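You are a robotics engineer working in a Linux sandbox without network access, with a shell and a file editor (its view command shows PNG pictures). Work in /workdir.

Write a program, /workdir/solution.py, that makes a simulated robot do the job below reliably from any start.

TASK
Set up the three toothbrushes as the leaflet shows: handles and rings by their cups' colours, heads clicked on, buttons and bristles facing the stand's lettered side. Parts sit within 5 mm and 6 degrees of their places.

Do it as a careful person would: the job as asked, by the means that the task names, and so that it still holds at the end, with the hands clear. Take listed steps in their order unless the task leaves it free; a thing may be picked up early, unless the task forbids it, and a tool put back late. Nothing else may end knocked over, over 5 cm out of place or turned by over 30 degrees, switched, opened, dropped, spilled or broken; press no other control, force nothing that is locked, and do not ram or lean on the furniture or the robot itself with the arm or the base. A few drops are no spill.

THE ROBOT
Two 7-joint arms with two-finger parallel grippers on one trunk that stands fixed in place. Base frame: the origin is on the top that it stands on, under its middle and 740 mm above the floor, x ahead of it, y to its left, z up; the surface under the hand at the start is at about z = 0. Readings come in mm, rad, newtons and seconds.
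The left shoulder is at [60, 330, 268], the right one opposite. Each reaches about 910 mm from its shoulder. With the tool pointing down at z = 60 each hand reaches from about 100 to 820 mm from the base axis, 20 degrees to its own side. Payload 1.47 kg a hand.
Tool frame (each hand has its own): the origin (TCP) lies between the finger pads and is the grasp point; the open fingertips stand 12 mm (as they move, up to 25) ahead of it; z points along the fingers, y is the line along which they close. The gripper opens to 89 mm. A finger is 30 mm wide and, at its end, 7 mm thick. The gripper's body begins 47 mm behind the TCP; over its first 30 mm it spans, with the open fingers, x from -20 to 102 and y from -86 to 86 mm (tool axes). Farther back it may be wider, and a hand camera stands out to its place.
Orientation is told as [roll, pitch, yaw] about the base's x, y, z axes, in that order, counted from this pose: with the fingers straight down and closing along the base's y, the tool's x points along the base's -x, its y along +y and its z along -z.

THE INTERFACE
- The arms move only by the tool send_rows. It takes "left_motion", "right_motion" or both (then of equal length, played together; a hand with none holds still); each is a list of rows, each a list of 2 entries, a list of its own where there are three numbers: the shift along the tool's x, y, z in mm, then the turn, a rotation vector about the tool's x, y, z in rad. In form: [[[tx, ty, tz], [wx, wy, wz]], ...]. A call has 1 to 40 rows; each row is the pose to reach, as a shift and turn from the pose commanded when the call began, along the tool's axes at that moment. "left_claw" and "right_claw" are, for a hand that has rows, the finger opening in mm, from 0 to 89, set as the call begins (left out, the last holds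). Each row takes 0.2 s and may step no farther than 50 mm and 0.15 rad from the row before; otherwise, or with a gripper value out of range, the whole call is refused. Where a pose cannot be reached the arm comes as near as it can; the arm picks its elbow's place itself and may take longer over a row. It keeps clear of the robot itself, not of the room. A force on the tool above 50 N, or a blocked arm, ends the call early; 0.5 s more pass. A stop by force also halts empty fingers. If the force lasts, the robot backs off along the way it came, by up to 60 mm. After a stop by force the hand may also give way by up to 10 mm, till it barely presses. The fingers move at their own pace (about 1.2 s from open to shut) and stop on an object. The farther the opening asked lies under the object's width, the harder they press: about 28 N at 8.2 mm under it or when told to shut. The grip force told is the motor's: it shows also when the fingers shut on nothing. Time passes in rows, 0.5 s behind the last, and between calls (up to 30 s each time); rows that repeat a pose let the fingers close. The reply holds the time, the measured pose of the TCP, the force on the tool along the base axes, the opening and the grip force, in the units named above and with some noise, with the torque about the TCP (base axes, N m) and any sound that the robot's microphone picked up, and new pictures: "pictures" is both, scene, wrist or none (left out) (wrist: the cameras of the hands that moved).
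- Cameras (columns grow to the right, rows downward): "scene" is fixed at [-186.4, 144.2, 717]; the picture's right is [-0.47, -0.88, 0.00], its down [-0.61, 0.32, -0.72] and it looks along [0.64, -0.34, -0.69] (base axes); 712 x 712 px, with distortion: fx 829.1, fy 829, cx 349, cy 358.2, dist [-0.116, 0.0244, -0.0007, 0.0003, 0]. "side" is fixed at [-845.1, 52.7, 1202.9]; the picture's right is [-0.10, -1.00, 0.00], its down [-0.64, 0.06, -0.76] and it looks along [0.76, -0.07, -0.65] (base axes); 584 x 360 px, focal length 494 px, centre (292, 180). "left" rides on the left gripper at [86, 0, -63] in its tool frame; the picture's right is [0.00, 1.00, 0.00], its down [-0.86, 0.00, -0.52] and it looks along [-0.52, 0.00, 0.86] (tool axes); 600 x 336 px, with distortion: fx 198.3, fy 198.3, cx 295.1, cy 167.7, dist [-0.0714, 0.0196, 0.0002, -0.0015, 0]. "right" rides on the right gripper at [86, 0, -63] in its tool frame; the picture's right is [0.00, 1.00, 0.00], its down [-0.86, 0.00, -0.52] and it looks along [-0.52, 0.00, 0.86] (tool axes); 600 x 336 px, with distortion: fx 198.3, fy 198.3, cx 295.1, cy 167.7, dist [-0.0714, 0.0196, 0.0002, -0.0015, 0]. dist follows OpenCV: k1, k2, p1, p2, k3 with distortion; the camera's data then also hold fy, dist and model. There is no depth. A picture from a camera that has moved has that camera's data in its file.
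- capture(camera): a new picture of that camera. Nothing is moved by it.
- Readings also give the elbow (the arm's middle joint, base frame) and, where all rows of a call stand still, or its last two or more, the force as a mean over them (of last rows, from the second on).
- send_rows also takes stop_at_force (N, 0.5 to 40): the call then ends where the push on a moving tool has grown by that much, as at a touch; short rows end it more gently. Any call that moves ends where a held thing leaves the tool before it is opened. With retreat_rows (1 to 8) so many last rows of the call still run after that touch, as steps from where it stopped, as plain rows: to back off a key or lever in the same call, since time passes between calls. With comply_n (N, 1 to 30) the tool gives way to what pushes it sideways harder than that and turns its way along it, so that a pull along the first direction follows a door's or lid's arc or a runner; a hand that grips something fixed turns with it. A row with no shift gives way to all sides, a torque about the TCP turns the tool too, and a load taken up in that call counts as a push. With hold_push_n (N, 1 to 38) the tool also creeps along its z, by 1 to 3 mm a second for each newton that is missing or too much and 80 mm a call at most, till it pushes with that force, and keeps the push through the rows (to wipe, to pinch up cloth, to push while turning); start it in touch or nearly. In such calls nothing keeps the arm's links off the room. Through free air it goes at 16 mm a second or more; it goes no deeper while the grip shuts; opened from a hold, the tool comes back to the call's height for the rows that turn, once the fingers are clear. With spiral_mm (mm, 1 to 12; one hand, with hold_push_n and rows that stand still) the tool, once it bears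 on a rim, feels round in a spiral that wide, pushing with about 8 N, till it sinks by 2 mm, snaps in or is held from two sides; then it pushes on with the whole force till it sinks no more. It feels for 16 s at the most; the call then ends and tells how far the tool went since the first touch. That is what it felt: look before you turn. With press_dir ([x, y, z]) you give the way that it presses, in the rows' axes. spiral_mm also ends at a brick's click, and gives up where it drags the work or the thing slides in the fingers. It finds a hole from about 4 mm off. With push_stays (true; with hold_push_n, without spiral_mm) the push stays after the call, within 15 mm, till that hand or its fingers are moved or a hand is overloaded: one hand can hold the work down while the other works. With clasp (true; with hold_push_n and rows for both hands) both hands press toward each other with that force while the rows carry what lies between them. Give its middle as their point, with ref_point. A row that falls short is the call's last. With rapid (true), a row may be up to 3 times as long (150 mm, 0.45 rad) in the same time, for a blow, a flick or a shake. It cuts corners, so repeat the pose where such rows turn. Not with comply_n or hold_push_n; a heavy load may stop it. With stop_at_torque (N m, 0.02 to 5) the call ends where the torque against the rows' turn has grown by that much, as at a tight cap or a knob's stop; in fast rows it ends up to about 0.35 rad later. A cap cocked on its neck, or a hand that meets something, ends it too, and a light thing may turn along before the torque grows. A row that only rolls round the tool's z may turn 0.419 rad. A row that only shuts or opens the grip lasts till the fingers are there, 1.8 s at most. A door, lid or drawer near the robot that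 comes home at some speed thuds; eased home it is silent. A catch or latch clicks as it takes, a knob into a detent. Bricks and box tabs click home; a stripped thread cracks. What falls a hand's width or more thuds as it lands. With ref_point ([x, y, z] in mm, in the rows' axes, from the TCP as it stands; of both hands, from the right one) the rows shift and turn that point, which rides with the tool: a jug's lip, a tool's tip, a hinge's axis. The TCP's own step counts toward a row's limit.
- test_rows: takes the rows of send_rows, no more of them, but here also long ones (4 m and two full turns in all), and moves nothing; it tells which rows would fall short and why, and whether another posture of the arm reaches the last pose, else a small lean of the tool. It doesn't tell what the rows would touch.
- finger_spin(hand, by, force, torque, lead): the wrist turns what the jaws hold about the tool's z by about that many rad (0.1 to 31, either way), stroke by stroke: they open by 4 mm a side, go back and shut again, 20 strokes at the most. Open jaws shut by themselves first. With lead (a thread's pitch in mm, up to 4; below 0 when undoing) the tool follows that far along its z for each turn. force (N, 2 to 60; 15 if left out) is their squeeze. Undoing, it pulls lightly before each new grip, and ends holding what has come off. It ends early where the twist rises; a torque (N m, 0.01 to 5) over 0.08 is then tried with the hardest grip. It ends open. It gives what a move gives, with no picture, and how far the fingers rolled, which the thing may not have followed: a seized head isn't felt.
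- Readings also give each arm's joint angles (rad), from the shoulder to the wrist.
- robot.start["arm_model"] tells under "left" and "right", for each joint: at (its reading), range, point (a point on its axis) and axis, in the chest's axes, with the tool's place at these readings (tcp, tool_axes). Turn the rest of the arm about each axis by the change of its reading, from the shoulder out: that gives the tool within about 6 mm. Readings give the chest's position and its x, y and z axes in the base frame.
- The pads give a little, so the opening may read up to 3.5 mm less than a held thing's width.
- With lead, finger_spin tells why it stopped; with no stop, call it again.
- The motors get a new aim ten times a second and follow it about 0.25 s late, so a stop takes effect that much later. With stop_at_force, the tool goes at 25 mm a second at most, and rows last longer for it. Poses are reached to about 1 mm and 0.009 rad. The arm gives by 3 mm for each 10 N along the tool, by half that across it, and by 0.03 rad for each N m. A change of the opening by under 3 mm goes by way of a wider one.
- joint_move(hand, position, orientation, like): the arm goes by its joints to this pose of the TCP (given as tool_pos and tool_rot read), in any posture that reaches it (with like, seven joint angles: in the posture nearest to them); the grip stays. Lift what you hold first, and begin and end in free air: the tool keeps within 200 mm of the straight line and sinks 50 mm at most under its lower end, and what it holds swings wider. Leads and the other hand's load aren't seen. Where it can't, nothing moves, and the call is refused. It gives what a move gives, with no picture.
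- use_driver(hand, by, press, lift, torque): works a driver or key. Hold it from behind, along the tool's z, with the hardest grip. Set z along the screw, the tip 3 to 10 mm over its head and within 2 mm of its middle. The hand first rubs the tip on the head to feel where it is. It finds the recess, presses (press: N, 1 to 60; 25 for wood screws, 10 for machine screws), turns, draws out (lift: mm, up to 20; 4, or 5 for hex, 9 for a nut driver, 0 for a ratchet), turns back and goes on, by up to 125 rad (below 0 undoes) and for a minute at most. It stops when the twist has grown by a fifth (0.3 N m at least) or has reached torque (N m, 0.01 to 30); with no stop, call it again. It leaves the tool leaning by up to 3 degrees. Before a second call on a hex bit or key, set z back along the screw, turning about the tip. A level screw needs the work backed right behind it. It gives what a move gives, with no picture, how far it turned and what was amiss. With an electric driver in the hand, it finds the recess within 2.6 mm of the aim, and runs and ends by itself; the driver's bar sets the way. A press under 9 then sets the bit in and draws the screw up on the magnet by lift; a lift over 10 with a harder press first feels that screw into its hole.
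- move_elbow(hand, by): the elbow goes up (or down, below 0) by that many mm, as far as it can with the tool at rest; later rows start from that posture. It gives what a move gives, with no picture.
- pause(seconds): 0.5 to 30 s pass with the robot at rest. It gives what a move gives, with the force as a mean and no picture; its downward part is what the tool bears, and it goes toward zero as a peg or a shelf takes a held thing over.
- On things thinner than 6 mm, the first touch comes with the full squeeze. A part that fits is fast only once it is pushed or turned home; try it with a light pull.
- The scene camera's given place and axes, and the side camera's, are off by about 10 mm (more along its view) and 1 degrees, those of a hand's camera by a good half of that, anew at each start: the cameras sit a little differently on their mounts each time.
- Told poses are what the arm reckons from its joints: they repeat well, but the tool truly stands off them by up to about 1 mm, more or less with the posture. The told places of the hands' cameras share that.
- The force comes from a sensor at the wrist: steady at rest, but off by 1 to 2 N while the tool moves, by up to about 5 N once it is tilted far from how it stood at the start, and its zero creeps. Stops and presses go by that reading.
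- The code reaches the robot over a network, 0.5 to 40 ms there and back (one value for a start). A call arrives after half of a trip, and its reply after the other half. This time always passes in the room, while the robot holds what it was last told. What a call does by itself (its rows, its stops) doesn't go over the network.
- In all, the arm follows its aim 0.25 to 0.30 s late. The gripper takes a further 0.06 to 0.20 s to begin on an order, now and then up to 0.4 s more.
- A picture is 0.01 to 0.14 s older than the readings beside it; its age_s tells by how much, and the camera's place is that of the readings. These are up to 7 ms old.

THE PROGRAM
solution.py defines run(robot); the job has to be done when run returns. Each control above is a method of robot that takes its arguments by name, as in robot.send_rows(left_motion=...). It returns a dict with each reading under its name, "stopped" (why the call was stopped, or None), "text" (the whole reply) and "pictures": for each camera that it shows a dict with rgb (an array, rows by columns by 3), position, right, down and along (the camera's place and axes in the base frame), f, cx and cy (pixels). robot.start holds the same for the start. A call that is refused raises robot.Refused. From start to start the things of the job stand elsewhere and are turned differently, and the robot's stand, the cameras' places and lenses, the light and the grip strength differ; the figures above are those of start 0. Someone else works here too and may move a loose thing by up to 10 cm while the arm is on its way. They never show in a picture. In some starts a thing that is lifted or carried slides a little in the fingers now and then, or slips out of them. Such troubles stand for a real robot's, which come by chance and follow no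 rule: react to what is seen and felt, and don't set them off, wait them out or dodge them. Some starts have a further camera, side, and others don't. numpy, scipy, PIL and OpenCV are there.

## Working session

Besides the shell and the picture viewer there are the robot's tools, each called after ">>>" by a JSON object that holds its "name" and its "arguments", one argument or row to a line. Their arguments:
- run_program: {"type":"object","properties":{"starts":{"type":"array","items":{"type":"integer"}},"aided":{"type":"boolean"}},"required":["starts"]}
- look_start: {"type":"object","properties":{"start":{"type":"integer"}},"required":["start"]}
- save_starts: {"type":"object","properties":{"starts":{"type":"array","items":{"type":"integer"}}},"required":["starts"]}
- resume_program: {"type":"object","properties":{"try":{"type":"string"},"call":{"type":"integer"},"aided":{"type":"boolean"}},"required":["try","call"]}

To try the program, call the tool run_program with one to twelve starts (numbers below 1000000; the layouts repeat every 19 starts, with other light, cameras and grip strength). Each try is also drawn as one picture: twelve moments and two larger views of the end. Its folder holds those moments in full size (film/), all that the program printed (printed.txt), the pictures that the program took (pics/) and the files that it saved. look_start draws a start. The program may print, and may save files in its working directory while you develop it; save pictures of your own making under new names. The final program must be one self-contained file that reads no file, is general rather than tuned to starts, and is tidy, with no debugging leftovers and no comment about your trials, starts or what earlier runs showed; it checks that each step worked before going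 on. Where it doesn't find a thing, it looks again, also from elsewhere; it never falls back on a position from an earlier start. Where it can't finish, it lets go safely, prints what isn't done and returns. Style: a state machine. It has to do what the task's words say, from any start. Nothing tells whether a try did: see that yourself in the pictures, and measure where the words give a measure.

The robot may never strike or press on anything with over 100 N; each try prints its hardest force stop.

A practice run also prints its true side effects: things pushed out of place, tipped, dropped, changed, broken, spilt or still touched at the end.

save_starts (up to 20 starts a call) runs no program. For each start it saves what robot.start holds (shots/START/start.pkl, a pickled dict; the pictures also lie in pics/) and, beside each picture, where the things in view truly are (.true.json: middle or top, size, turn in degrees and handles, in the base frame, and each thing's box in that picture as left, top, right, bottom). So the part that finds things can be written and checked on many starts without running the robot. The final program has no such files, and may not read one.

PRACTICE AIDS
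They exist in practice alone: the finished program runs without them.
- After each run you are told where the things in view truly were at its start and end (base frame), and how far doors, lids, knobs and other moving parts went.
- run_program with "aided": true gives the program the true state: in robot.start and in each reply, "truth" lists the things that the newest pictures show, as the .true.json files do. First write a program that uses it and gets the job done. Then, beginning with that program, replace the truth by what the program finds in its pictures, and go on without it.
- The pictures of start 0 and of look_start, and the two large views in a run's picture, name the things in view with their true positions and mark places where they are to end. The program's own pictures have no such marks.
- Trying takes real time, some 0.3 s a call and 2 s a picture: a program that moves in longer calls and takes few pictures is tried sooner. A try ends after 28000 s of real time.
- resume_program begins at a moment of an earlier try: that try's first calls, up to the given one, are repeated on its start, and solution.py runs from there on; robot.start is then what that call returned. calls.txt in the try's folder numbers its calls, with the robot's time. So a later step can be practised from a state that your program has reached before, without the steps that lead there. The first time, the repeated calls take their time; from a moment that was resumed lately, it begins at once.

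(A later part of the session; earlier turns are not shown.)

```bash
cd /workdir; wc -l dev/p*.py dev/shim.py; cat dev/p1_geometry.py dev/p2_view.py
```

```text
  107 dev/p1_geometry.py
  197 dev/p2_view.py
   83 dev/p3_body.py
  187 dev/p4_arm.py
  281 dev/p5_things.py
  235 dev/p6_bench.py
  343 dev/p7_job.py
   72 dev/shim.py
 1505 total
import itertools
from enum import Enum, auto

import cv2
import numpy as np
from scipy.spatial.transform import Rotation

UP = np.array([0.0, 0.0, 1.0])
TOOL_DOWN = np.diag([-1.0, 1.0, -1.0])
COLOURS = ("yellow", "pink", "teal")


# ----------------------------------------------------------------------------
# Geometry (mm and rad, base frame unless said otherwise)
# ----------------------------------------------------------------------------

def rad(degrees):
    return np.radians(degrees)


def wrap(angle):
    return (angle + np.pi) % (2 * np.pi) - np.pi


def norm(v):
    return np.linalg.norm(v, axis=-1)


def unit(v):
    return v / np.maximum(norm(v), 1e-9)[..., None]


def bearing(v):
    return np.arctan2(v[..., 1], v[..., 0])


def level(angle):
    """The level unit vector with this bearing."""
    return np.stack([np.cos(angle), np.sin(angle), np.zeros_like(angle, float)], -1)


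def turn(x, y, z):
    """The matrix of a rotation vector."""
    return cv2.Rodrigues(np.array([x, y, z], float))[0]


def swing(a, b):
    """The shortest rotation that takes the unit vector a to b."""
    axis = np.cross(a, b)
    return turn(*unit(axis) * np.arctan2(norm(axis), a @ b))


def aim(heading, lean=0.0):
    """Tool axes with the camera looking along heading and the fingers tipped that way by lean."""
    return turn(0, 0, heading) @ turn(0, -lean, 0) @ TOOL_DOWN


def lattice(*axes):
    """Every combination of the given coordinates, one to a row."""
    return np.stack(np.meshgrid(*axes, indexing="ij"), -1).reshape(-1, len(axes)).astype(float)


class Pose:
    """A place p and axes R (columns); calling it maps its own points to the outer frame."""

    def __init__(self, p=(0, 0, 0), R=None):
        self.p = np.array(p, float)
        self.R = np.eye(3) if R is None else R

    def __call__(self, points):
        return np.asarray(points, float) @ self.R.T + self.p

    def __matmul__(self, other):
        return Pose(self(other.p), self.R @ other.R)

    def inverse(self):
        return Pose(-self.R.T @ self.p, self.R.T)

    def local(self, points):
        return (np.asarray(points, float) - self.p) @ self.R

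    def shifted(self, by):
        return Pose(self.p + by, self.R)

    def nudged(self, step, pivot=0.0):
        """Shifted and turned along its own axes, about a point on its z."""
        R = turn(*step[3:6])
        return self @ Pose(step[:3] + pivot * (UP - R[:, 2]), R)

    def spun(self, angle):
        return Pose(self.p, self.R @ turn(0, 0, angle))

    @property
    def axis(self):
        return self.R[:, 2]

    @property
    def tilt(self):
        return np.arccos(np.clip(self.R[2, 2], -1, 1))

    @property
    def yaw(self):
        return bearing(self.R[:, 0])


def upright(p, yaw=0.0):
    return Pose(p, turn(0, 0, yaw))


# ----------------------------------------------------------------------------
# Pictures and model fitting
# ----------------------------------------------------------------------------

BENCH_RGB = np.array([84.0, 100.0, 118.0])
# Mixes of red, green and blue in which each paint stands out from its surroundings.
CHANNELS = {"pink": (1, -2, 1), "yellow": (0, 1, -1), "teal": (-1, 1, 0), "blue": (-1, 0, 1)}
# Ranges of hue (degrees), saturation and value of each paint.
PAINTS = {"pink": ((305, 0.25, 45), (360, 1, 999)), "yellow": ((39, 0.36, 45), (75, 1, 999)),
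          "teal": ((160, 0.38, 45), (194, 1, 999)), "blue": ((196, 0.47, 45), (235, 1, 999)),
          "wood": ((12, 0.38, 45), (38, 1, 999)), "bench": ((192, 0.17, 45), (235, 0.5, 190)),
          "white": ((0, 0, 105), (360, 0.17, 999)), "grey": ((0, 0, 60), (360, 0.24, 999))}


class View:
    """A picture of a hand camera, with the tool's pose and opening at that moment."""

    def __init__(self, picture, arm):
        self.arm, self.tool, self.gap = arm, arm.pose, arm.gap
        axes = np.column_stack([picture[k] for k in ("right", "down", "along")])
        self.told = Pose(picture["position"], Rotation.from_matrix(axes).as_matrix())
        self.focal = np.array([picture["f"], picture.get("fy", picture["f"])], float)
        self.centre = np.array([picture["cx"], picture["cy"]], float)
        self.dist = np.array(picture.get("dist", np.zeros(5)), float)
        rgb = cv2.GaussianBlur(picture["rgb"].astype(np.float32), (0, 0), 0.6)
        red, green, blue = rgb.transpose(2, 0, 1)
        bench = (blue > 1.15 * red) & (blue > green + 2) & (green > red) & (green > 45)
        if bench.mean() > 0.05:
            arm.balance = BENCH_RGB / np.median(rgb[bench], axis=0)
        self.rgb = rgb * arm.balance.astype(np.float32)
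        self.hsv = cv2.cvtColor(self.rgb, cv2.COLOR_RGB2HSV)

    @property
    def camera(self):
        return self.told @ self.arm.mount

    def project(self, points):
        """Pixels of the points; those behind or far beside the camera fall outside the picture."""
        q = self.camera.local(points)
        x, y = np.moveaxis(np.clip(q[..., :2] / np.maximum(q[..., 2:], 1e-3), -3, 3), -1, 0)
        k1, k2, p1, p2, k3 = self.dist
        r2 = x * x + y * y
        gain = 1 + r2 * (k1 + r2 * (k2 + r2 * k3))
        uv = np.stack([x * gain + 2 * p1 * x * y + p2 * (r2 + 2 * x * x),
                       y * gain + 2 * p2 * x * y + p1 * (r2 + 2 * y * y)], -1)
        return np.where(q[..., 2:] > 1, uv * self.focal + self.centre, -1e3)

    def rays(self, pixels):
        matrix = np.array([[self.focal[0], 0, self.centre[0]], [0, self.focal[1], self.centre[1]], [0, 0, 1]])
        xy = cv2.undistortPoints(pixels[:, None].astype(float), matrix, self.dist)[:, 0] if len(pixels) else pixels
        return unit(np.column_stack([xy, np.ones(len(xy))]) @ self.camera.R.T)

    def channel(self, name):
        if name == "white":
            return 2 * self.rgb.min(2) - self.rgb.max(2)
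        return 400 * (self.rgb @ np.array(CHANNELS[name], np.float32)) / (self.rgb.sum(2) + 60)

    def paint(self, name):
        """1 where the picture has this paint, else 0."""
        return cv2.inRange(self.hsv, *PAINTS[name]).astype(np.float32) / 255

    def open_area(self):
        """1 where the hand's own fingers don't hide the scene."""
        area = np.ones(self.rgb.shape[:2], np.float32)
        for low, high in finger_boxes(self.gap):
            corners = self.project(self.tool(lattice(*zip(low, high))))
            cv2.fillConvexPoly(area, cv2.convexHull(np.round(corners).astype(np.int32)), 0)
        return area if self.arm.calibrated else cv2.erode(area, np.ones((31, 31)))

    def share(self, paint, points):
        """The share of each row of points that shows this paint; nan where many are hidden."""
        pixels = self.project(points)
        shown = sample(self.open_area(), pixels)
        share = np.sum(sample(self.paint(paint), pixels) * shown, -1) / np.maximum(shown.sum(-1), 1e-3)
        return np.where(shown.mean(-1) > 0.7, share, np.nan)

    def painted(self, paint, z, most, allowed):
        """Up to so many allowed places on the level z that show this paint."""
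        rays, eye = self.rays(np.argwhere(self.paint(paint) * self.open_area())[:, ::-1]), self.camera.p
        rays = rays[rays[:, 2] < -0.3]
        places = eye + rays * (z - eye[2]) / rays[:, 2:]
        places = places[allowed(places)]
        return places[::len(places) // most + 1]


def sample(image, pixels):
    """The image's values at the pixels; 0 outside."""
    flat = pixels.reshape(-1, 2).astype(np.float32)
    rows = np.pad(flat, ((0, 256 - len(flat) % 256), (0, 0))).reshape(-1, 256, 2)
    return cv2.remap(image, rows, None, cv2.INTER_LINEAR).ravel()[:len(flat)].reshape(pixels.shape[:-1])


class Edge:
    """A model's edge: points along it, and beside each a point on the side where the channel is high."""

    def __init__(self, channel, points, beside, valid=True):
        self.channel, self.points, self.beside = channel, points, beside
        self.valid = np.broadcast_to(valid, len(points))


def around(pose, radius, z, angles):
    return pose(level(angles) * np.asarray(radius, float)[..., None] + np.asarray(z, float)[..., None] * UP)


def arc(channel, pose, radius, z, middle, half, count, hole=False, rise=0.0):
    """Part of a circle about the pose's z, painted inside (outside for a hole) and toward rise."""
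    angles = middle + np.linspace(-half, half, count)
    return Edge(channel, around(pose, radius, z, angles),
                around(pose, radius + (0.5 if hole else -0.5), z + rise, angles))


def line(channel, pose, a, b, toward, count, valid=True):
    """A straight edge from a to b in the pose's frame, painted toward that side."""
    points = np.linspace(a, b, count)
    return Edge(channel, pose(points), pose(points + 0.5 * np.array(toward)), valid)


def flanks(channel, pose, profile, heights, eye):
    """The two sides of a turned body's outline; profile lists (z, radius)."""
    z, r = np.transpose(profile)
    radius = np.interp(heights, z, r)
    slope = np.interp(heights + 0.5, z, r) - np.interp(heights - 0.5, z, r)
    eye = pose.local(eye)
    cosine = (radius + slope * (eye[2] - heights)) / max(norm(eye[:2]), 1.0)
    offset = np.arccos(np.clip(cosine, -0.99, 0.99))
    return [Edge(channel, around(pose, radius, heights, a), around(pose, radius - 0.5, heights, a),
                 np.abs(cosine) < 0.8) for a in (bearing(eye) + offset, bearing(eye) - offset)]


def end_arc(channel, pose, radius, z, outward, eye, count=12, half=1.25):
    """The arc that closes a turned body's outline at its upper (outward 1) or lower (-1) end."""
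    eye = pose.local(eye)
    face_seen = (eye[2] - z) * outward > 0
    return arc(channel, pose, radius, z, bearing(eye) + np.pi * face_seen, half, count, rise=-0.5 * outward)


def find_edges(view, edges, reach):
    """For each edge point: the picture's edge near it, its normal, and a weight (0 for none, nan if hidden)."""
    steps = np.arange(-reach - 1, reach + 1.01, 0.5)
    middles = steps[2:-2]
    area, channels, found = view.open_area(), {}, []
    for edge in edges:
        if edge.channel not in channels:
            channels[edge.channel] = view.channel(edge.channel)
        pixels = view.project(edge.points)
        normal = unit(np.gradient(pixels, axis=0))[:, ::-1] * (1, -1)
        normal *= np.sign(np.sum(normal * (pixels - view.project(edge.beside)), 1))[:, None]
        values = sample(channels[edge.channel], pixels[:, None] + normal[:, None] * steps[:, None])
        fall = (values[:, :-4] + values[:, 1:-3] - values[:, 3:-1] - values[:, 4:]) / 3
        best = np.argmax(fall * (1 - 0.4 * (middles / reach) ** 2), 1)
        inner = np.clip(best, 1, len(middles) - 2)
        before, peak, after = (fall[np.arange(len(best)), inner + k] for k in (-1, 0, 1))
        shift = middles[inner] + 0.25 * np.clip((after - before) / np.maximum(2 * peak - before - after, 1e-3), -2, 2)
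        weight = np.where((best == inner) & (peak > 4), np.minimum(peak / 15, 1), 0)
        shown = edge.valid & (sample(area, pixels + normal) > 0.9) & (sample(area, pixels) > 0.9)
        found.append((pixels + normal * shift[:, None], normal, np.where(shown, weight, np.nan)))
    return [np.concatenate(column) for column in zip(*found)]


def agreement(view, edges):
    """The share of the unhidden edge points that lie on an edge of the picture."""
    target, _, weight = find_edges(view, edges, 2)
    near = norm(target - view.project(np.concatenate([edge.points for edge in edges]))) < 1.0
    shown = np.isfinite(weight)
    return np.sum(near & (np.nan_to_num(weight) > 0)) / max(shown.sum(), 0.25 * len(shown))


def fit(outline, views, spread, reaches=(6, 4, 2.5, 2)):
    """The parameters x, near 0 within spread, that lay outline(x, view) on the views' edges."""
    spread = np.array(spread, float)
    x = np.zeros(len(spread))
    for reach in reaches:
        found = [find_edges(view, outline(x, view), reach) for view in views]
        target, normal, weight = (np.concatenate(column) for column in zip(*found))

        def misses(at):
            pixels = [view.project(np.concatenate([e.points for e in outline(at, view)])) for view in views]
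            return np.sum((np.concatenate(pixels) - target) * normal, 1)

        miss = misses(x)
        slopes = np.column_stack([(misses(x + step) - miss) * 100 for step in np.diag(spread / 100)])
        for scale in (reach / 2, reach / 4, reach / 5):
            trust = np.nan_to_num(weight) / (1 + (miss / scale) ** 2)
            step = np.linalg.solve(slopes.T * trust @ slopes + np.eye(len(x)), -slopes.T * trust @ miss - x / spread)
            x, miss = x + step * spread, miss + slopes @ step
    return x


def best_apart(scores, places, least, apart, most):
    """Indices of the best scores over least whose places lie apart from each other."""
    scores, chosen = np.nan_to_num(scores, nan=-1.0), []
    while len(chosen) < most and len(scores) and scores.max() > least:
        chosen.append(np.argmax(scores))
        scores = np.where(norm(places - places[chosen[-1]]) < apart, -1.0, scores)
    return chosen
```

```bash
cd /workdir; cat dev/p3_body.py dev/p4_arm.py
```

```text
# ----------------------------------------------------------------------------
# The robot's own shape, and things to keep clear of
# ----------------------------------------------------------------------------

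UPPER_ARM, FOREARM, FOREARM_BEND = 297.7, 351.2, rad(12.75)
WRIST_OFFSET, WRIST_TO_TCP, LINK_RADIUS = 76.0, 247.0, 55.0
# Gripper body, camera with its bracket, and wrist, as corners of boxes in the tool frame.
HAND_BOXES = [((-22, -50, -77), (22, 50, -47)), ((-40, -60, -150), (40, 60, -70)),
              ((40, -10, -135), (80, 10, -80)), ((70, -22, -100), (104, 22, -50)),
              ((-46, -46, -285), (46, 46, -150))]


def fingertip(gap):
    """How far the fingertips stand ahead of the TCP; they swing on links of 55 mm."""
    return np.sqrt(55 ** 2 - (gap / 2 - 9) ** 2) - 29.9


def finger_boxes(gap):
    """Pads, finger backs, knuckles and links of both fingers, in the tool frame."""
    tip, half = fingertip(gap), gap / 2
    boxes = [((-15, half, tip - 40), (15, half + 7, tip)),
             ((-15, half + 4, tip - 50), (15, half + 16, tip - 16)),
             ((-18, half + 4, tip - 66), (18, half + 32, tip - 44)),
             ((-12, half + 4, -85), (12, half + 41, tip - 66))]
    return boxes + [((low[0], -high[1], low[2]), (high[0], -low[1], high[2])) for low, high in boxes]


def box_points(low, high, spacing):
    return lattice(*[np.linspace(a, b, int((b - a) / spacing) + 2) for a, b in zip(low, high)])


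def hand_points(gap):
    return np.concatenate([box_points(*box, 16) for box in finger_boxes(gap)]
                          + [box_points(*box, 28) for box in HAND_BOXES])


def posture(shoulder, p, R):
    """The elbow, wrist, wrist bend and last joint's angle that the arm takes for tool poses."""
    axis = R[..., 2]
    hub = p - WRIST_TO_TCP * axis
    side = outward = level(bearing(hub - shoulder))
    for _ in range(5):
        wrist = hub - WRIST_OFFSET * side
        span = norm(wrist - shoulder)[..., None]
        along = (wrist - shoulder) / span
        across = unit(np.cross(UP, along))
        run = (UPPER_ARM ** 2 - FOREARM ** 2 + span ** 2) / (2 * span)
        elbow = shoulder + run * along + np.sqrt(np.maximum(UPPER_ARM ** 2 - run ** 2, 0)) * np.cross(along, across)
        forearm = unit(wrist - elbow)
        forearm = forearm * np.cos(FOREARM_BEND) + np.cross(across, forearm) * np.sin(FOREARM_BEND)
        side = forearm - axis * np.sum(forearm * axis, -1, keepdims=True)
        bend = norm(side) * np.sign(np.sum(side * outward, -1))
        side = unit(side) * np.sign(bend)[..., None]
    roll = -np.arctan2(np.sum(side * R[..., 1], -1), np.sum(side * R[..., 0], -1))
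    # Near the last joint's stop the elbow swings out to spare it.
    swivel = np.sign(roll) * np.interp(np.abs(roll), (2.3, 2.8, np.pi), (0, 85, 190))
    return elbow + across * swivel[..., None], wrist, bend, roll


class Block:
    """A convex solid, given by the outward normals of its faces and their distances from the origin."""

    def __init__(self, normals, offsets):
        self.normals, self.offsets = np.array(normals, float), np.array(offsets, float)

    def distance(self, points):
        return np.max(points @ self.normals.T - self.offsets, -1)


def block(pose, low, high):
    normals = np.concatenate([pose.R.T, -pose.R.T])
    return Block(normals, np.concatenate([high, np.negative(low)]) + normals @ pose.p)


class Rod:
    def __init__(self, a, b, radius):
        self.a, self.along, self.radius = np.array(a, float), np.subtract(b, a), radius

    def distance(self, points):
        share = np.clip((points - self.a) @ self.along / (self.along @ self.along), 0, 1)
        return norm(points - self.a - share[..., None] * self.along) - self.radius


# ----------------------------------------------------------------------------
# Moving an arm
# ----------------------------------------------------------------------------

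CEILING = 345.0       # the TCP stays under this height
ROOM = 12.0           # clearance kept on the way
ROW_TURN, CALL_ROWS = 0.135, 32


class Trouble(Exception):
    """A step didn't go as planned."""


def heading_of(pose):
    return bearing(pose.R[:, 1]) - np.pi / 2


def rotation_vector(R):
    return Rotation.from_matrix(R).as_rotvec()


def stretch(a, b, step, spin=None, bulge=0.0):
    """Poses from a (left out) to b, turning by spin about the vertical and bowed sideways by bulge."""
    headings = heading_of(a), heading_of(b)
    spin = wrap(headings[1] - headings[0]) if spin is None else spin
    leans = [rotation_vector(aim(h).T @ pose.R) for h, pose in zip(headings, (a, b))]
    side = bulge * unit(np.cross(UP, b.p - a.p))
    count = max(np.hypot(norm(b.p - a.p), np.pi * bulge) / step, (abs(spin) + norm(leans[1] - leans[0])) / ROW_TURN)
    return [Pose(a.p + s * (b.p - a.p) + np.sin(np.pi * s) * side,
                 aim(headings[0] + s * spin) @ turn(*leans[0] + s * (leans[1] - leans[0])))
            for s in np.linspace(0, 1, int(count) + 2)[1:]]


def stacked(poses):
    return np.array([pose.p for pose in poses]), np.array([pose.R for pose in poses])


class Arm:
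    """One arm with its hand and hand camera."""

    def __init__(self, robot, name):
        self.robot, self.name = robot, name
        model = robot.start["arm_model"][name]
        self.shoulder = np.add(robot.start["chest position"], model["point"][0])
        self.roll_sign = np.sign(np.dot(model["axis"][6], model["tool_axes"][2]))
        self.mount, self.calibrated, self.balance = Pose(), False, np.ones(3)
        self.load = self.grip = None
        self.read(robot.start)
        self.command = self.pose

    def read(self, reply):
        def value(key):
            return np.array(reply[f"{self.name}_{key}"], float)

        self.pose = Pose(value("tool_pos"), Rotation.from_euler("xyz", value("tool_rot")).as_matrix() @ TOOL_DOWN)
        self.gap, self.force = float(value("finger_gap")), value("ft_force")
        self.roll = value("joint angles")[6] * self.roll_sign

    def rows(self, poses):
        rows, last = [], np.zeros(3)
        for pose in poses:
            short = rotation_vector(self.command.R.T @ pose.R)
            last = min((short, short - 2 * np.pi * unit(short)), key=lambda vector: norm(vector - last))
            rows.append([self.command.local(pose.p).tolist(), last.tolist()])
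        return {f"{self.name}_motion": rows}

    def send(self, poses, gap=None, pressing=False, **options):
        """One call; raises Trouble where it ends early, but for a touch that was asked for."""
        if gap is not None:
            options[f"{self.name}_claw"] = float(gap)
        try:
            reply = self.robot.send_rows(**self.rows(poses), **options)
        except self.robot.Refused as refusal:
            raise Trouble(f"move refused: {refusal}") from refusal
        self.read(reply)
        stopped, goal = reply["stopped"], poses[-1]
        miss = np.concatenate([goal.local(self.pose.p), rotation_vector(goal.R.T @ self.pose.R)])
        short = not pressing and (norm(miss[:3]) > 6 or norm(miss[3:]) > 0.06)
        self.command = self.pose if stopped or short else goal.nudged(miss * (0.0 if pressing else 0.25))
        if stopped and "as was asked" not in stopped:
            raise Trouble(stopped)
        if short and not stopped:
            raise Trouble(f"the {self.name} hand fell short of its aim")
        return reply

    def follow(self, poses, gap=None):
        for first in range(0, len(poses), CALL_ROWS):
            self.send(poses[first:first + CALL_ROWS], gap)

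    def glide(self, goal, step=25.0, gap=None):
        self.follow(stretch(self.command, goal, step) + [goal], gap)

    def touch(self, goal, force):
        """Goes slowly toward goal; true if the force grew by so much before it got there."""
        return bool(self.send(stretch(self.command, goal, 5.0), stop_at_force=force)["stopped"])

    def set_gap(self, gap):
        self.send([self.command] * (3 + int(abs(gap - self.gap) / 14)), gap, pressing=True)

    def take(self, part):
        """Notes that the fingers have closed on the part, which centres it between them."""
        self.load, self.grip, part.pose = part, self.pose.inverse() @ part.pose, None
        self.grip.p[1] -= self.grip((0, 0, self.grip.local((0, 0, 15))[2]))[1]

    def release(self, pose):
        part, self.load = self.load, None
        part.pose = pose
        self.glide(Pose((*self.command.p[:2], self.pose.p[2]), self.command.R))
        self.set_gap(part.OPENING)

    def look(self):
        return View(self.send([self.command], pictures="wrist")["pictures"][self.name], self)

    def reaches(self, poses):
        """Whether the robot says that it can follow these poses."""
        every = max(3, -(-len(poses) // 40))
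        return "every row is in reach" in self.robot.test_rows(**self.rows(poses[::-every][::-1]))["text"]

    def easy_pose(self, p, roll):
        """The tool pointing down at p, with the last joint at this angle."""
        return Pose(p, aim(bearing(p - self.shoulder) + np.pi - roll))

    def strain(self, poses):
        """For each pose: 0 where the arm is at ease, 1 or more where it hardly gets there."""
        _, wrist, bend, roll = posture(self.shoulder, *stacked(poses))
        span = wrist - self.shoulder
        return np.max([(250 - norm(span)) / 65, (norm(span) - 560) / 75, (170 - norm(span[:, :2])) / 70,
                       (0.4 - bend) / 0.4, (np.abs(roll) - 2.4) / 1.2, np.zeros_like(roll)], 0)

    def solids(self, pose):
        """The room that this arm takes up with its tool at pose."""
        elbow, wrist, _, _ = posture(self.shoulder, pose.p, pose.R)
        return [self.column(), Rod(self.shoulder, elbow, 75), Rod(elbow, wrist, 65),
                Rod(pose((0, 0, -250)), pose((0, 0, -50)), 75), Rod(pose((0, 0, -80)), pose((80, 0, -80)), 40)]

    def column(self):
        return Rod(self.shoulder * (1, 1, 0), self.shoulder, 65)

    def clearance(self, poses, solids, gap, carried=None):
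        """For each pose: how far the hand, the carried points and the links stay from the solids."""
        p, R = stacked(poses)
        own = hand_points(gap) if carried is None else np.concatenate([hand_points(gap), carried])
        points = own @ R.transpose(0, 2, 1) + p[:, None]
        elbow, wrist, _, _ = posture(self.shoulder, p, R)
        links = elbow[:, None] + np.linspace(0, 1, 6)[:, None] * (wrist - elbow)[:, None]
        return np.min([self.column().distance(points).min(1)]
                      + [np.minimum(solid.distance(points).min(1), solid.distance(links).min(1) - LINK_RADIUS)
                         for solid in solids], 0)

    def spins(self, goal):
        """The turns about the vertical that lead to goal without passing the last joint's stop."""
        short = wrap(heading_of(goal) - heading_of(self.command))
        rolls = posture(self.shoulder, *stacked([self.command] + stretch(self.command, goal, 60.0)))[3]
        end = self.roll + np.sum(wrap(np.diff(rolls))) + wrap(rolls[0] - self.roll)
        around_spin = short + 2 * np.pi * np.sign(end)
        return [short] if abs(end) < np.pi else [short, around_spin] if abs(end) < np.pi + 0.06 else [around_spin]

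    def route(self, goal, solids, gap, then=()):
        """The lowest clear way up, across and down to goal from which the poses in then can be reached too."""
        start = self.command
        carried = self.grip(self.load.hull()) if self.load else None
        gap = max(gap, self.gap)
        ends = self.clearance([start, goal], solids, gap, carried)
        strain = max(1.0, self.strain([start, goal]).max() + 0.05)
        lowest, step, tests = max(start.p[2], goal.p[2]), 30.0 if self.load else 45.0, 0
        heights = np.append(np.arange(lowest, CEILING - 15, 35), max(CEILING, lowest))
        bulges = (0, 70, -70, 150, -150) if norm((goal.p - start.p)[:2]) > 60 else (0,)
        ways = sorted(itertools.product(heights, bulges), key=lambda way: way[0] + 0.6 * abs(way[1]))
        for spin, (height, bulge) in itertools.product(self.spins(goal), ways):
            over = [Pose((*pose.p[:2], height), pose.R) for pose in (start, goal)]
            poses = stretch(*over, step, spin, bulge)
            if height > start.p[2] + 0.5:
                poses = stretch(start, over[0], step) + poses
            if height > goal.p[2] + 0.5:
                poses = poses + stretch(over[1], goal, step)
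            p = stacked(poses)[0]
            room = np.minimum(ROOM, np.minimum(ends[0] + norm(p - start.p) / 10, ends[1] + norm(p - goal.p) / 10) - 2)
            if self.strain(poses).max() > strain or np.any(self.clearance(poses, solids, gap, carried) < room):
                continue
            if self.reaches(poses + list(then)):
                return poses
            tests += 1
            if tests >= 5:
                break
        return None
```

```bash
cd /workdir; cat dev/p5_things.py
```

```text
# ----------------------------------------------------------------------------
# The things of the job. Each has its front (button, bristles, lettering) toward its own -y.
# ----------------------------------------------------------------------------

FRONT = np.array([0.0, -1.0, 0.0])


def circle(radius, z, count):
    """Points round the z axis, beginning at the front."""
    return around(Pose(), radius, z, np.linspace(-np.pi / 2, 1.5 * np.pi, count, endpoint=False))


def facing(pose, eye):
    """The cosine of the angle about the pose's z between its front and the eye."""
    return unit(pose.local(eye)[:2]) @ FRONT[:2]


def likeness(view, paint, p, R, inside, outside):
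    """For each frame: how well the paint fills the inside points and spares the outside ones."""
    inside, outside = (points @ R.transpose(0, 2, 1) + p[:, None] for points in (inside, outside))
    return view.share(paint, inside) - view.share(paint, outside)


def axes_toward(eye, p, axis):
    """Axes with this z whose front is turned to the eye."""
    x = unit(np.cross(p - eye, axis))
    return np.stack(np.broadcast_arrays(x, np.cross(axis, x), axis), -1)


class Part:
    """A turned part; its pose lies at the middle of its foot, with z along it.

    PROFILE lists (z, radius). INSIDE and OUTSIDE are points in and beside its outline as seen from
    the front. MARK shows MARK_PAINT where the front is. RACKED is its foot's height in its rack,
    SEAT that in the finished toothbrush, and ENTRY how far it slides to get there.
    """

    MARK = None

    def __init__(self, name, colour, paint):
        self.name, self.colour, self.paint = name, colour, paint
        self.height, self.girth = self.PROFILE[-1][0], self.PROFILE[0][1]
        self.pose, self.faced = None, False
        self.done, self.tries = False, 0

    @property
    def lying(self):
        return self.pose.tilt > rad(40)

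    def radius(self, z):
        return np.interp(z, *np.transpose(self.PROFILE))

    def hull(self):
        heights = np.linspace(0, self.height, self.height // 14 + 2)
        return np.concatenate([circle(self.radius(z), z, 8) for z in heights])

    def distance(self, points):
        q = self.pose.local(points)
        z = q[..., 2]
        return np.maximum(norm(q[..., :2]) - np.maximum(self.radius(z), 7), np.maximum(-z, z - self.height))

    def likeness(self, view, p, axis):
        return likeness(view, self.paint, p, axes_toward(view.camera.p, p, axis), self.INSIDE, self.OUTSIDE)

    def guesses(self, view, allowed, foot):
        """The poses that best explain the picture: upright with the foot at this height, or lying (None)."""
        if foot is None:
            spots = view.painted(self.paint, self.girth, 500, allowed)
            axis = np.tile(level(rad(np.arange(0, 360, 7.5))), (len(spots), 1))
            spots = np.repeat(spots, 48, 0)
        else:
            spots = view.painted(self.paint, foot + self.INSIDE[0, 2], 4000, allowed)
            axis = np.tile(UP, (len(spots), 1))
        R = axes_toward(view.camera.p, spots, axis)
        p = spots - R @ self.INSIDE[0]
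        return [Pose(p[k], R[k]) for k in best_apart(self.likeness(view, p, axis), spots, 0.5, 25, 5)]

    def turned_to_mark(self, pose, view):
        """The pose spun so that its front lies on the mark in the picture; None if none shows."""
        angles = rad(np.arange(0, 360, 4))
        poses = [pose.spun(angle) for angle in angles]
        shares = np.nan_to_num(view.share(self.MARK_PAINT, np.array([spun(self.MARK) for spun in poses])))
        shares *= [facing(spun, view.camera.p) > self.MARK_SEEN for spun in poses]
        if shares.max() < 0.5:
            return None
        near = np.abs(wrap(angles - angles[np.argmax(shares)])) < rad(40)
        return pose.spun(bearing((shares ** 4 * near) @ level(angles)))

    def nip(self, lean):
        """A point in the tool frame, and the height on the upright part at which it is to lie."""
        return np.zeros(3), self.HOLD

    def grasp(self, offset, lean):
        """The tool's pose on the part, turned by offset from facing its front (lying: from facing its top)."""
        if self.lying:
            R = aim(bearing(self.pose.axis) + offset, lean)
            corner = self.pose((0, 0, self.LYING_HOLD)) - 12 * UP
            corner[2] = max(corner[2], 1.5)
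            return Pose(corner - R @ (15 * np.sign(lean), 0, fingertip(self.WIDTH)), R)
        R = aim(self.pose.yaw + np.pi / 2 + offset, lean)
        point, height = self.nip(lean)
        return Pose(self.pose((0, 0, height)) - R @ point, R)

    def grasps(self):
        """Offset, lean and cost of each way to hold the part."""
        if self.lying:
            return [(rad(offset), rad(lean), cost) for offset, lean, cost in
                    ((0, -45, 0.0), (0, -35, 0.1), (0, -55, 0.1), (0, -25, 0.3), (0, -65, 0.3), (180, 20, 0.5))]
        return [(rad(offset), rad(lean), cost + abs(lean) / 60)
                for offset, cost in self.OFFSETS for lean in (0, -12, 12, -24, 24, -36, 36)]


class Handle(Part):
    PROFILE = ((0, 13.7), (80, 13.7), (95, 13.5), (110, 13.0), (125, 11.9), (138, 11.0), (138.1, 7.3),
               (146, 7.3), (146.1, 2.2), (166, 2.2))
    INSIDE = lattice((0, -7, 7), (0,), (105, 35, 50, 65, 80, 118, 130))
    OUTSIDE = np.concatenate([lattice((-21, 21), (0,), (70, 90, 110, 130)), lattice((-6, 6), (12,), (160, 170))])
    MARK, MARK_PAINT, MARK_SEEN = lattice((-3.5, 0, 3.5), (-14,), (91.5, 94, 96.5)), "grey", 0.35
    RACKED, SEAT, ENTRY = 5.0, 8.0, 26.0
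    HOLD, LYING_HOLD, OPENING, WIDTH = 130.0, 62.0, 52.0, 25.0
    OFFSETS = [(offset, (offset / 70) ** 2) for offset in (0, -20, 20, -40, 40)] + [(-90, 1.2), (90, 1.2), (180, 1.2)]

    def __init__(self, colour):
        super().__init__(f"{colour} handle", colour, colour)
        self.ringed = False

    def crown(self, pose, eye):
        """The edges of the shoulder round the neck, or of the ring that sits there."""
        if self.ringed:
            return Ring.top(self.paint, pose.shifted(138 * pose.axis), eye)
        far = end_arc(self.paint, pose, 11.0, 138, 1, eye, 10, 1.5)
        far.valid = np.abs(np.linspace(-1.5, 1.5, 10)) > 0.9
        return [far, arc(self.paint, pose, 7.3, 138, bearing(pose.local(eye)), 1.2, 8, hole=True)]

    def front(self, pose, eye):
        """The rim of the button."""
        round_x = circle(1.0, 0, 16)[:, [0, 2, 1]]
        rim, beside = (pose(round_x * radius + (0, -14, 94)) for radius in (6.0, 6.5))
        return [Edge(self.paint, rim, beside, facing(pose, eye) > 0.45)]

    def outline(self, pose, eye, faced):
        heights = np.arange(6, 136, 4.0)
        sunk = pose.p[2] < 20 and pose.tilt < rad(40)
        edges = flanks(self.paint, pose, self.PROFILE, heights, eye)
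        edges.append(end_arc(self.paint, pose, 13.4, 0, -1, eye, 8))
        for edge, hidden in zip(edges, (heights < 55, heights < 55, True)):
            edge.valid = edge.valid & ~np.logical_and(sunk, hidden)
        return edges + self.crown(pose, eye) + (self.front(pose, eye) if faced else [])


class Ring(Part):
    PROFILE = ((0, 11.5), (8, 11.5))
    INSIDE, OUTSIDE = circle(9.5, 6.5, 10), circle(19, 4, 10)
    RACKED, SEAT, ENTRY = 16.0, 146.0, 28.0
    LYING_HOLD, OPENING, WIDTH = 4.0, 42.0, 22.5
    OFFSETS = [(offset, 0.0) for offset in range(0, 360, 20)]

    def __init__(self, colour):
        super().__init__(f"{colour} ring", colour, colour)

    @staticmethod
    def top(paint, pose, eye):
        near = bearing(pose.local(eye))
        return [end_arc(paint, pose, 11.2, 8, 1, eye, 12, 1.5), arc(paint, pose, 7.5, 8, near, 1.0, 6, hole=True)]

    def outline(self, pose, eye, faced):
        return self.top(self.paint, pose, eye) + [end_arc(self.paint, pose, 11.2, 0, -1, eye, 12, 1.5)]

    def nip(self, lean):
        return np.array([9 * np.sign(lean), 0, fingertip(self.WIDTH)]), 1.0 + 6 * abs(np.sin(lean))


class Head(Part):
    PROFILE = ((0, 8.1), (19, 8.1), (36, 4.0), (52, 3.4), (54, 11.5), (79, 11.5))
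    INSIDE = np.concatenate([lattice((0,), (0,), (14, 4, 24, 34, 44, 54)), lattice((-3.5, 3.5), (0,), (8, 18, 62, 72))])
    OUTSIDE = np.concatenate([lattice((-14, 14), (0,), (8, 24, 38)), lattice((-4, 4), (-12,), (-10,)),
                              lattice((-4, 4), (12,), (92,))])
    MARK, MARK_PAINT, MARK_SEEN = lattice((0,), (-5, -6.5, -8, -9.5), (76.5,)), "blue", -2.0
    RACKED, SEAT, ENTRY = 12.0, 154.0, 20.0
    HOLD, LYING_HOLD, OPENING, WIDTH = 56.0, 44.0, 34.0, 11.0
    OFFSETS = [(0, 0.0), (180, 1.2)]

    def __init__(self, colour):
        super().__init__(f"head for the {colour} handle", colour, "white")

    def front(self, pose, eye):
        """The sides of the blue middle row of tufts."""
        ahead = facing(pose, eye) > 0.9
        return [edge for side in (-1, 1) for edge in (
            line("blue", pose, (1.4 * side, -10.8, 57), (1.4 * side, -10.8, 76), (-side, 0, 0), 10, ahead),
            line("blue", pose, (1.4 * side, -9, 76), (1.4 * side, -4, 76), (-side, 0, 0), 4))]

    def outline(self, pose, eye, faced):
        edges = flanks("white", pose, self.PROFILE, np.arange(2, 42, 3.0), eye)
        edges.append(end_arc("white", pose, 8.1, 0, -1, eye, 8, 1.1))
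        if not faced:
            return edges
        ahead = facing(pose, eye) > 0.9
        plate = [line("white", pose, (5.8 * side, -1, 68), (5.8 * side, -1, 77), (-side, 0, 0), 5, ahead)
                 for side in (-1, 1)]
        ends = [line("blue", pose, (-0.4, -10.8, 56.1), (0.4, -10.8, 56.1), UP, 3, ahead)]
        return edges + plate + ends + self.front(pose, eye)


class Stand:
    """The charging stand; its pose lies on the bench under the middle cup."""

    SPACING = 76.0
    RIM, BESIDE = circle(20, 33, 12), circle(32, 32, 12)

    def __init__(self):
        self.pose, self.order, self.filled = None, None, set()

    def cup(self, colour, pose=None):
        return (pose or self.pose) @ Pose((self.SPACING * (self.order.index(colour) - 1), 0, 0))

    def solids(self):
        return [block(self.pose, (-115, -46, 0), (115, 34, 9)), block(self.pose, (-101, -25, 0), (101, 25, 34))]

    def outline(self, pose, eye):
        edges = []
        for colour in self.order:
            cup = self.cup(colour, pose)
            seen = cup.local(eye)
            edges.append(end_arc(colour, cup, 24.7, 30.1, -1, eye, 14, 1.5))
            if colour not in self.filled:
                near, far = (arc(colour, cup, 14.7, 29.8, bearing(seen) + side, 1.25, 10, hole=True)
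                             for side in (0, np.pi))
                near.valid = near.valid & (norm(seen[:2]) < 0.8 * (seen[2] - 34))
                edges += [near, far, end_arc(colour, cup, 24.4, 33, 1, eye)]
        return edges

    def search(self, view, allowed):
        """Score, pose and order of colours of the best row of three rims in the picture."""
        def rims(colour, p):
            return likeness(view, colour, p, np.tile(np.eye(3), (len(p), 1, 1)), self.RIM, self.BESIDE)

        best, yaws = (0.0, None, None), rad(np.arange(0, 360, 2))
        for order in [self.order] if self.order else [COLOURS[k:] + COLOURS[:k] for k in range(3)]:
            spots = view.painted(order[1], 33, 2000, allowed) - self.RIM[0]
            middle = rims(order[1], spots)
            for k in best_apart(middle, spots, 0.2, 12, 4):
                reach = self.SPACING * level(yaws)
                scores = np.nan_to_num([rims(order[0], spots[k] - reach), rims(order[2], spots[k] + reach)])
                scores = cv2.blur((middle[k] + scores.sum(0))[:, None] / 3, (1, 3))[:, 0]
                if scores.max() > best[0]:
                    best = scores.max(), upright(spots[k], yaws[np.argmax(scores)]), order
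        return best

    def face_lettering(self, views):
        """Turns the pose's front to the side that bears the lettering."""
        ink = np.zeros(2)
        for view, (k, side) in itertools.product(views, enumerate((-1, 1))):
            band = self.pose(lattice(np.arange(-70, 70), side * np.arange(22, 45), (8,))).reshape(140, -1, 3)
            shade = sample(view.rgb.min(2), view.project(band))
            print_on_white = cv2.morphologyEx(shade, cv2.MORPH_BLACKHAT, np.ones((1, 11)))
            ink[k] += np.mean(print_on_white * (shade + print_on_white > 130))
        if ink[1] > ink[0]:
            self.pose, self.order = self.pose.spun(np.pi), self.order[::-1]
        return ink


class Leaflet:
    """The leaning leaflet; its pose lies at the middle of its lower edge."""

    HALF, DEPTH, TOP = 210.0, 193.0, np.array([0.0, 130.0, 265.0])

    def __init__(self, pose):
        self.pose = pose

    def solid(self):
        box = block(self.pose, (-self.HALF, -2, 0), (self.HALF, self.DEPTH, self.TOP[2]))
        face = self.pose.R @ unit(np.cross((1, 0, 0), self.TOP))
        return Block([*box.normals, face], [*box.offsets, face @ self.pose.p + 3])

    def outline(self, pose):
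        ends = [np.array([side * self.HALF, 0, 0]) for side in (-1, 1)]
        return ([line("white", pose, *ends, self.TOP / 265, 40)]
                + [line("white", pose, end, end + 0.5 * self.TOP, -end / self.HALF, 12) for end in ends])
```

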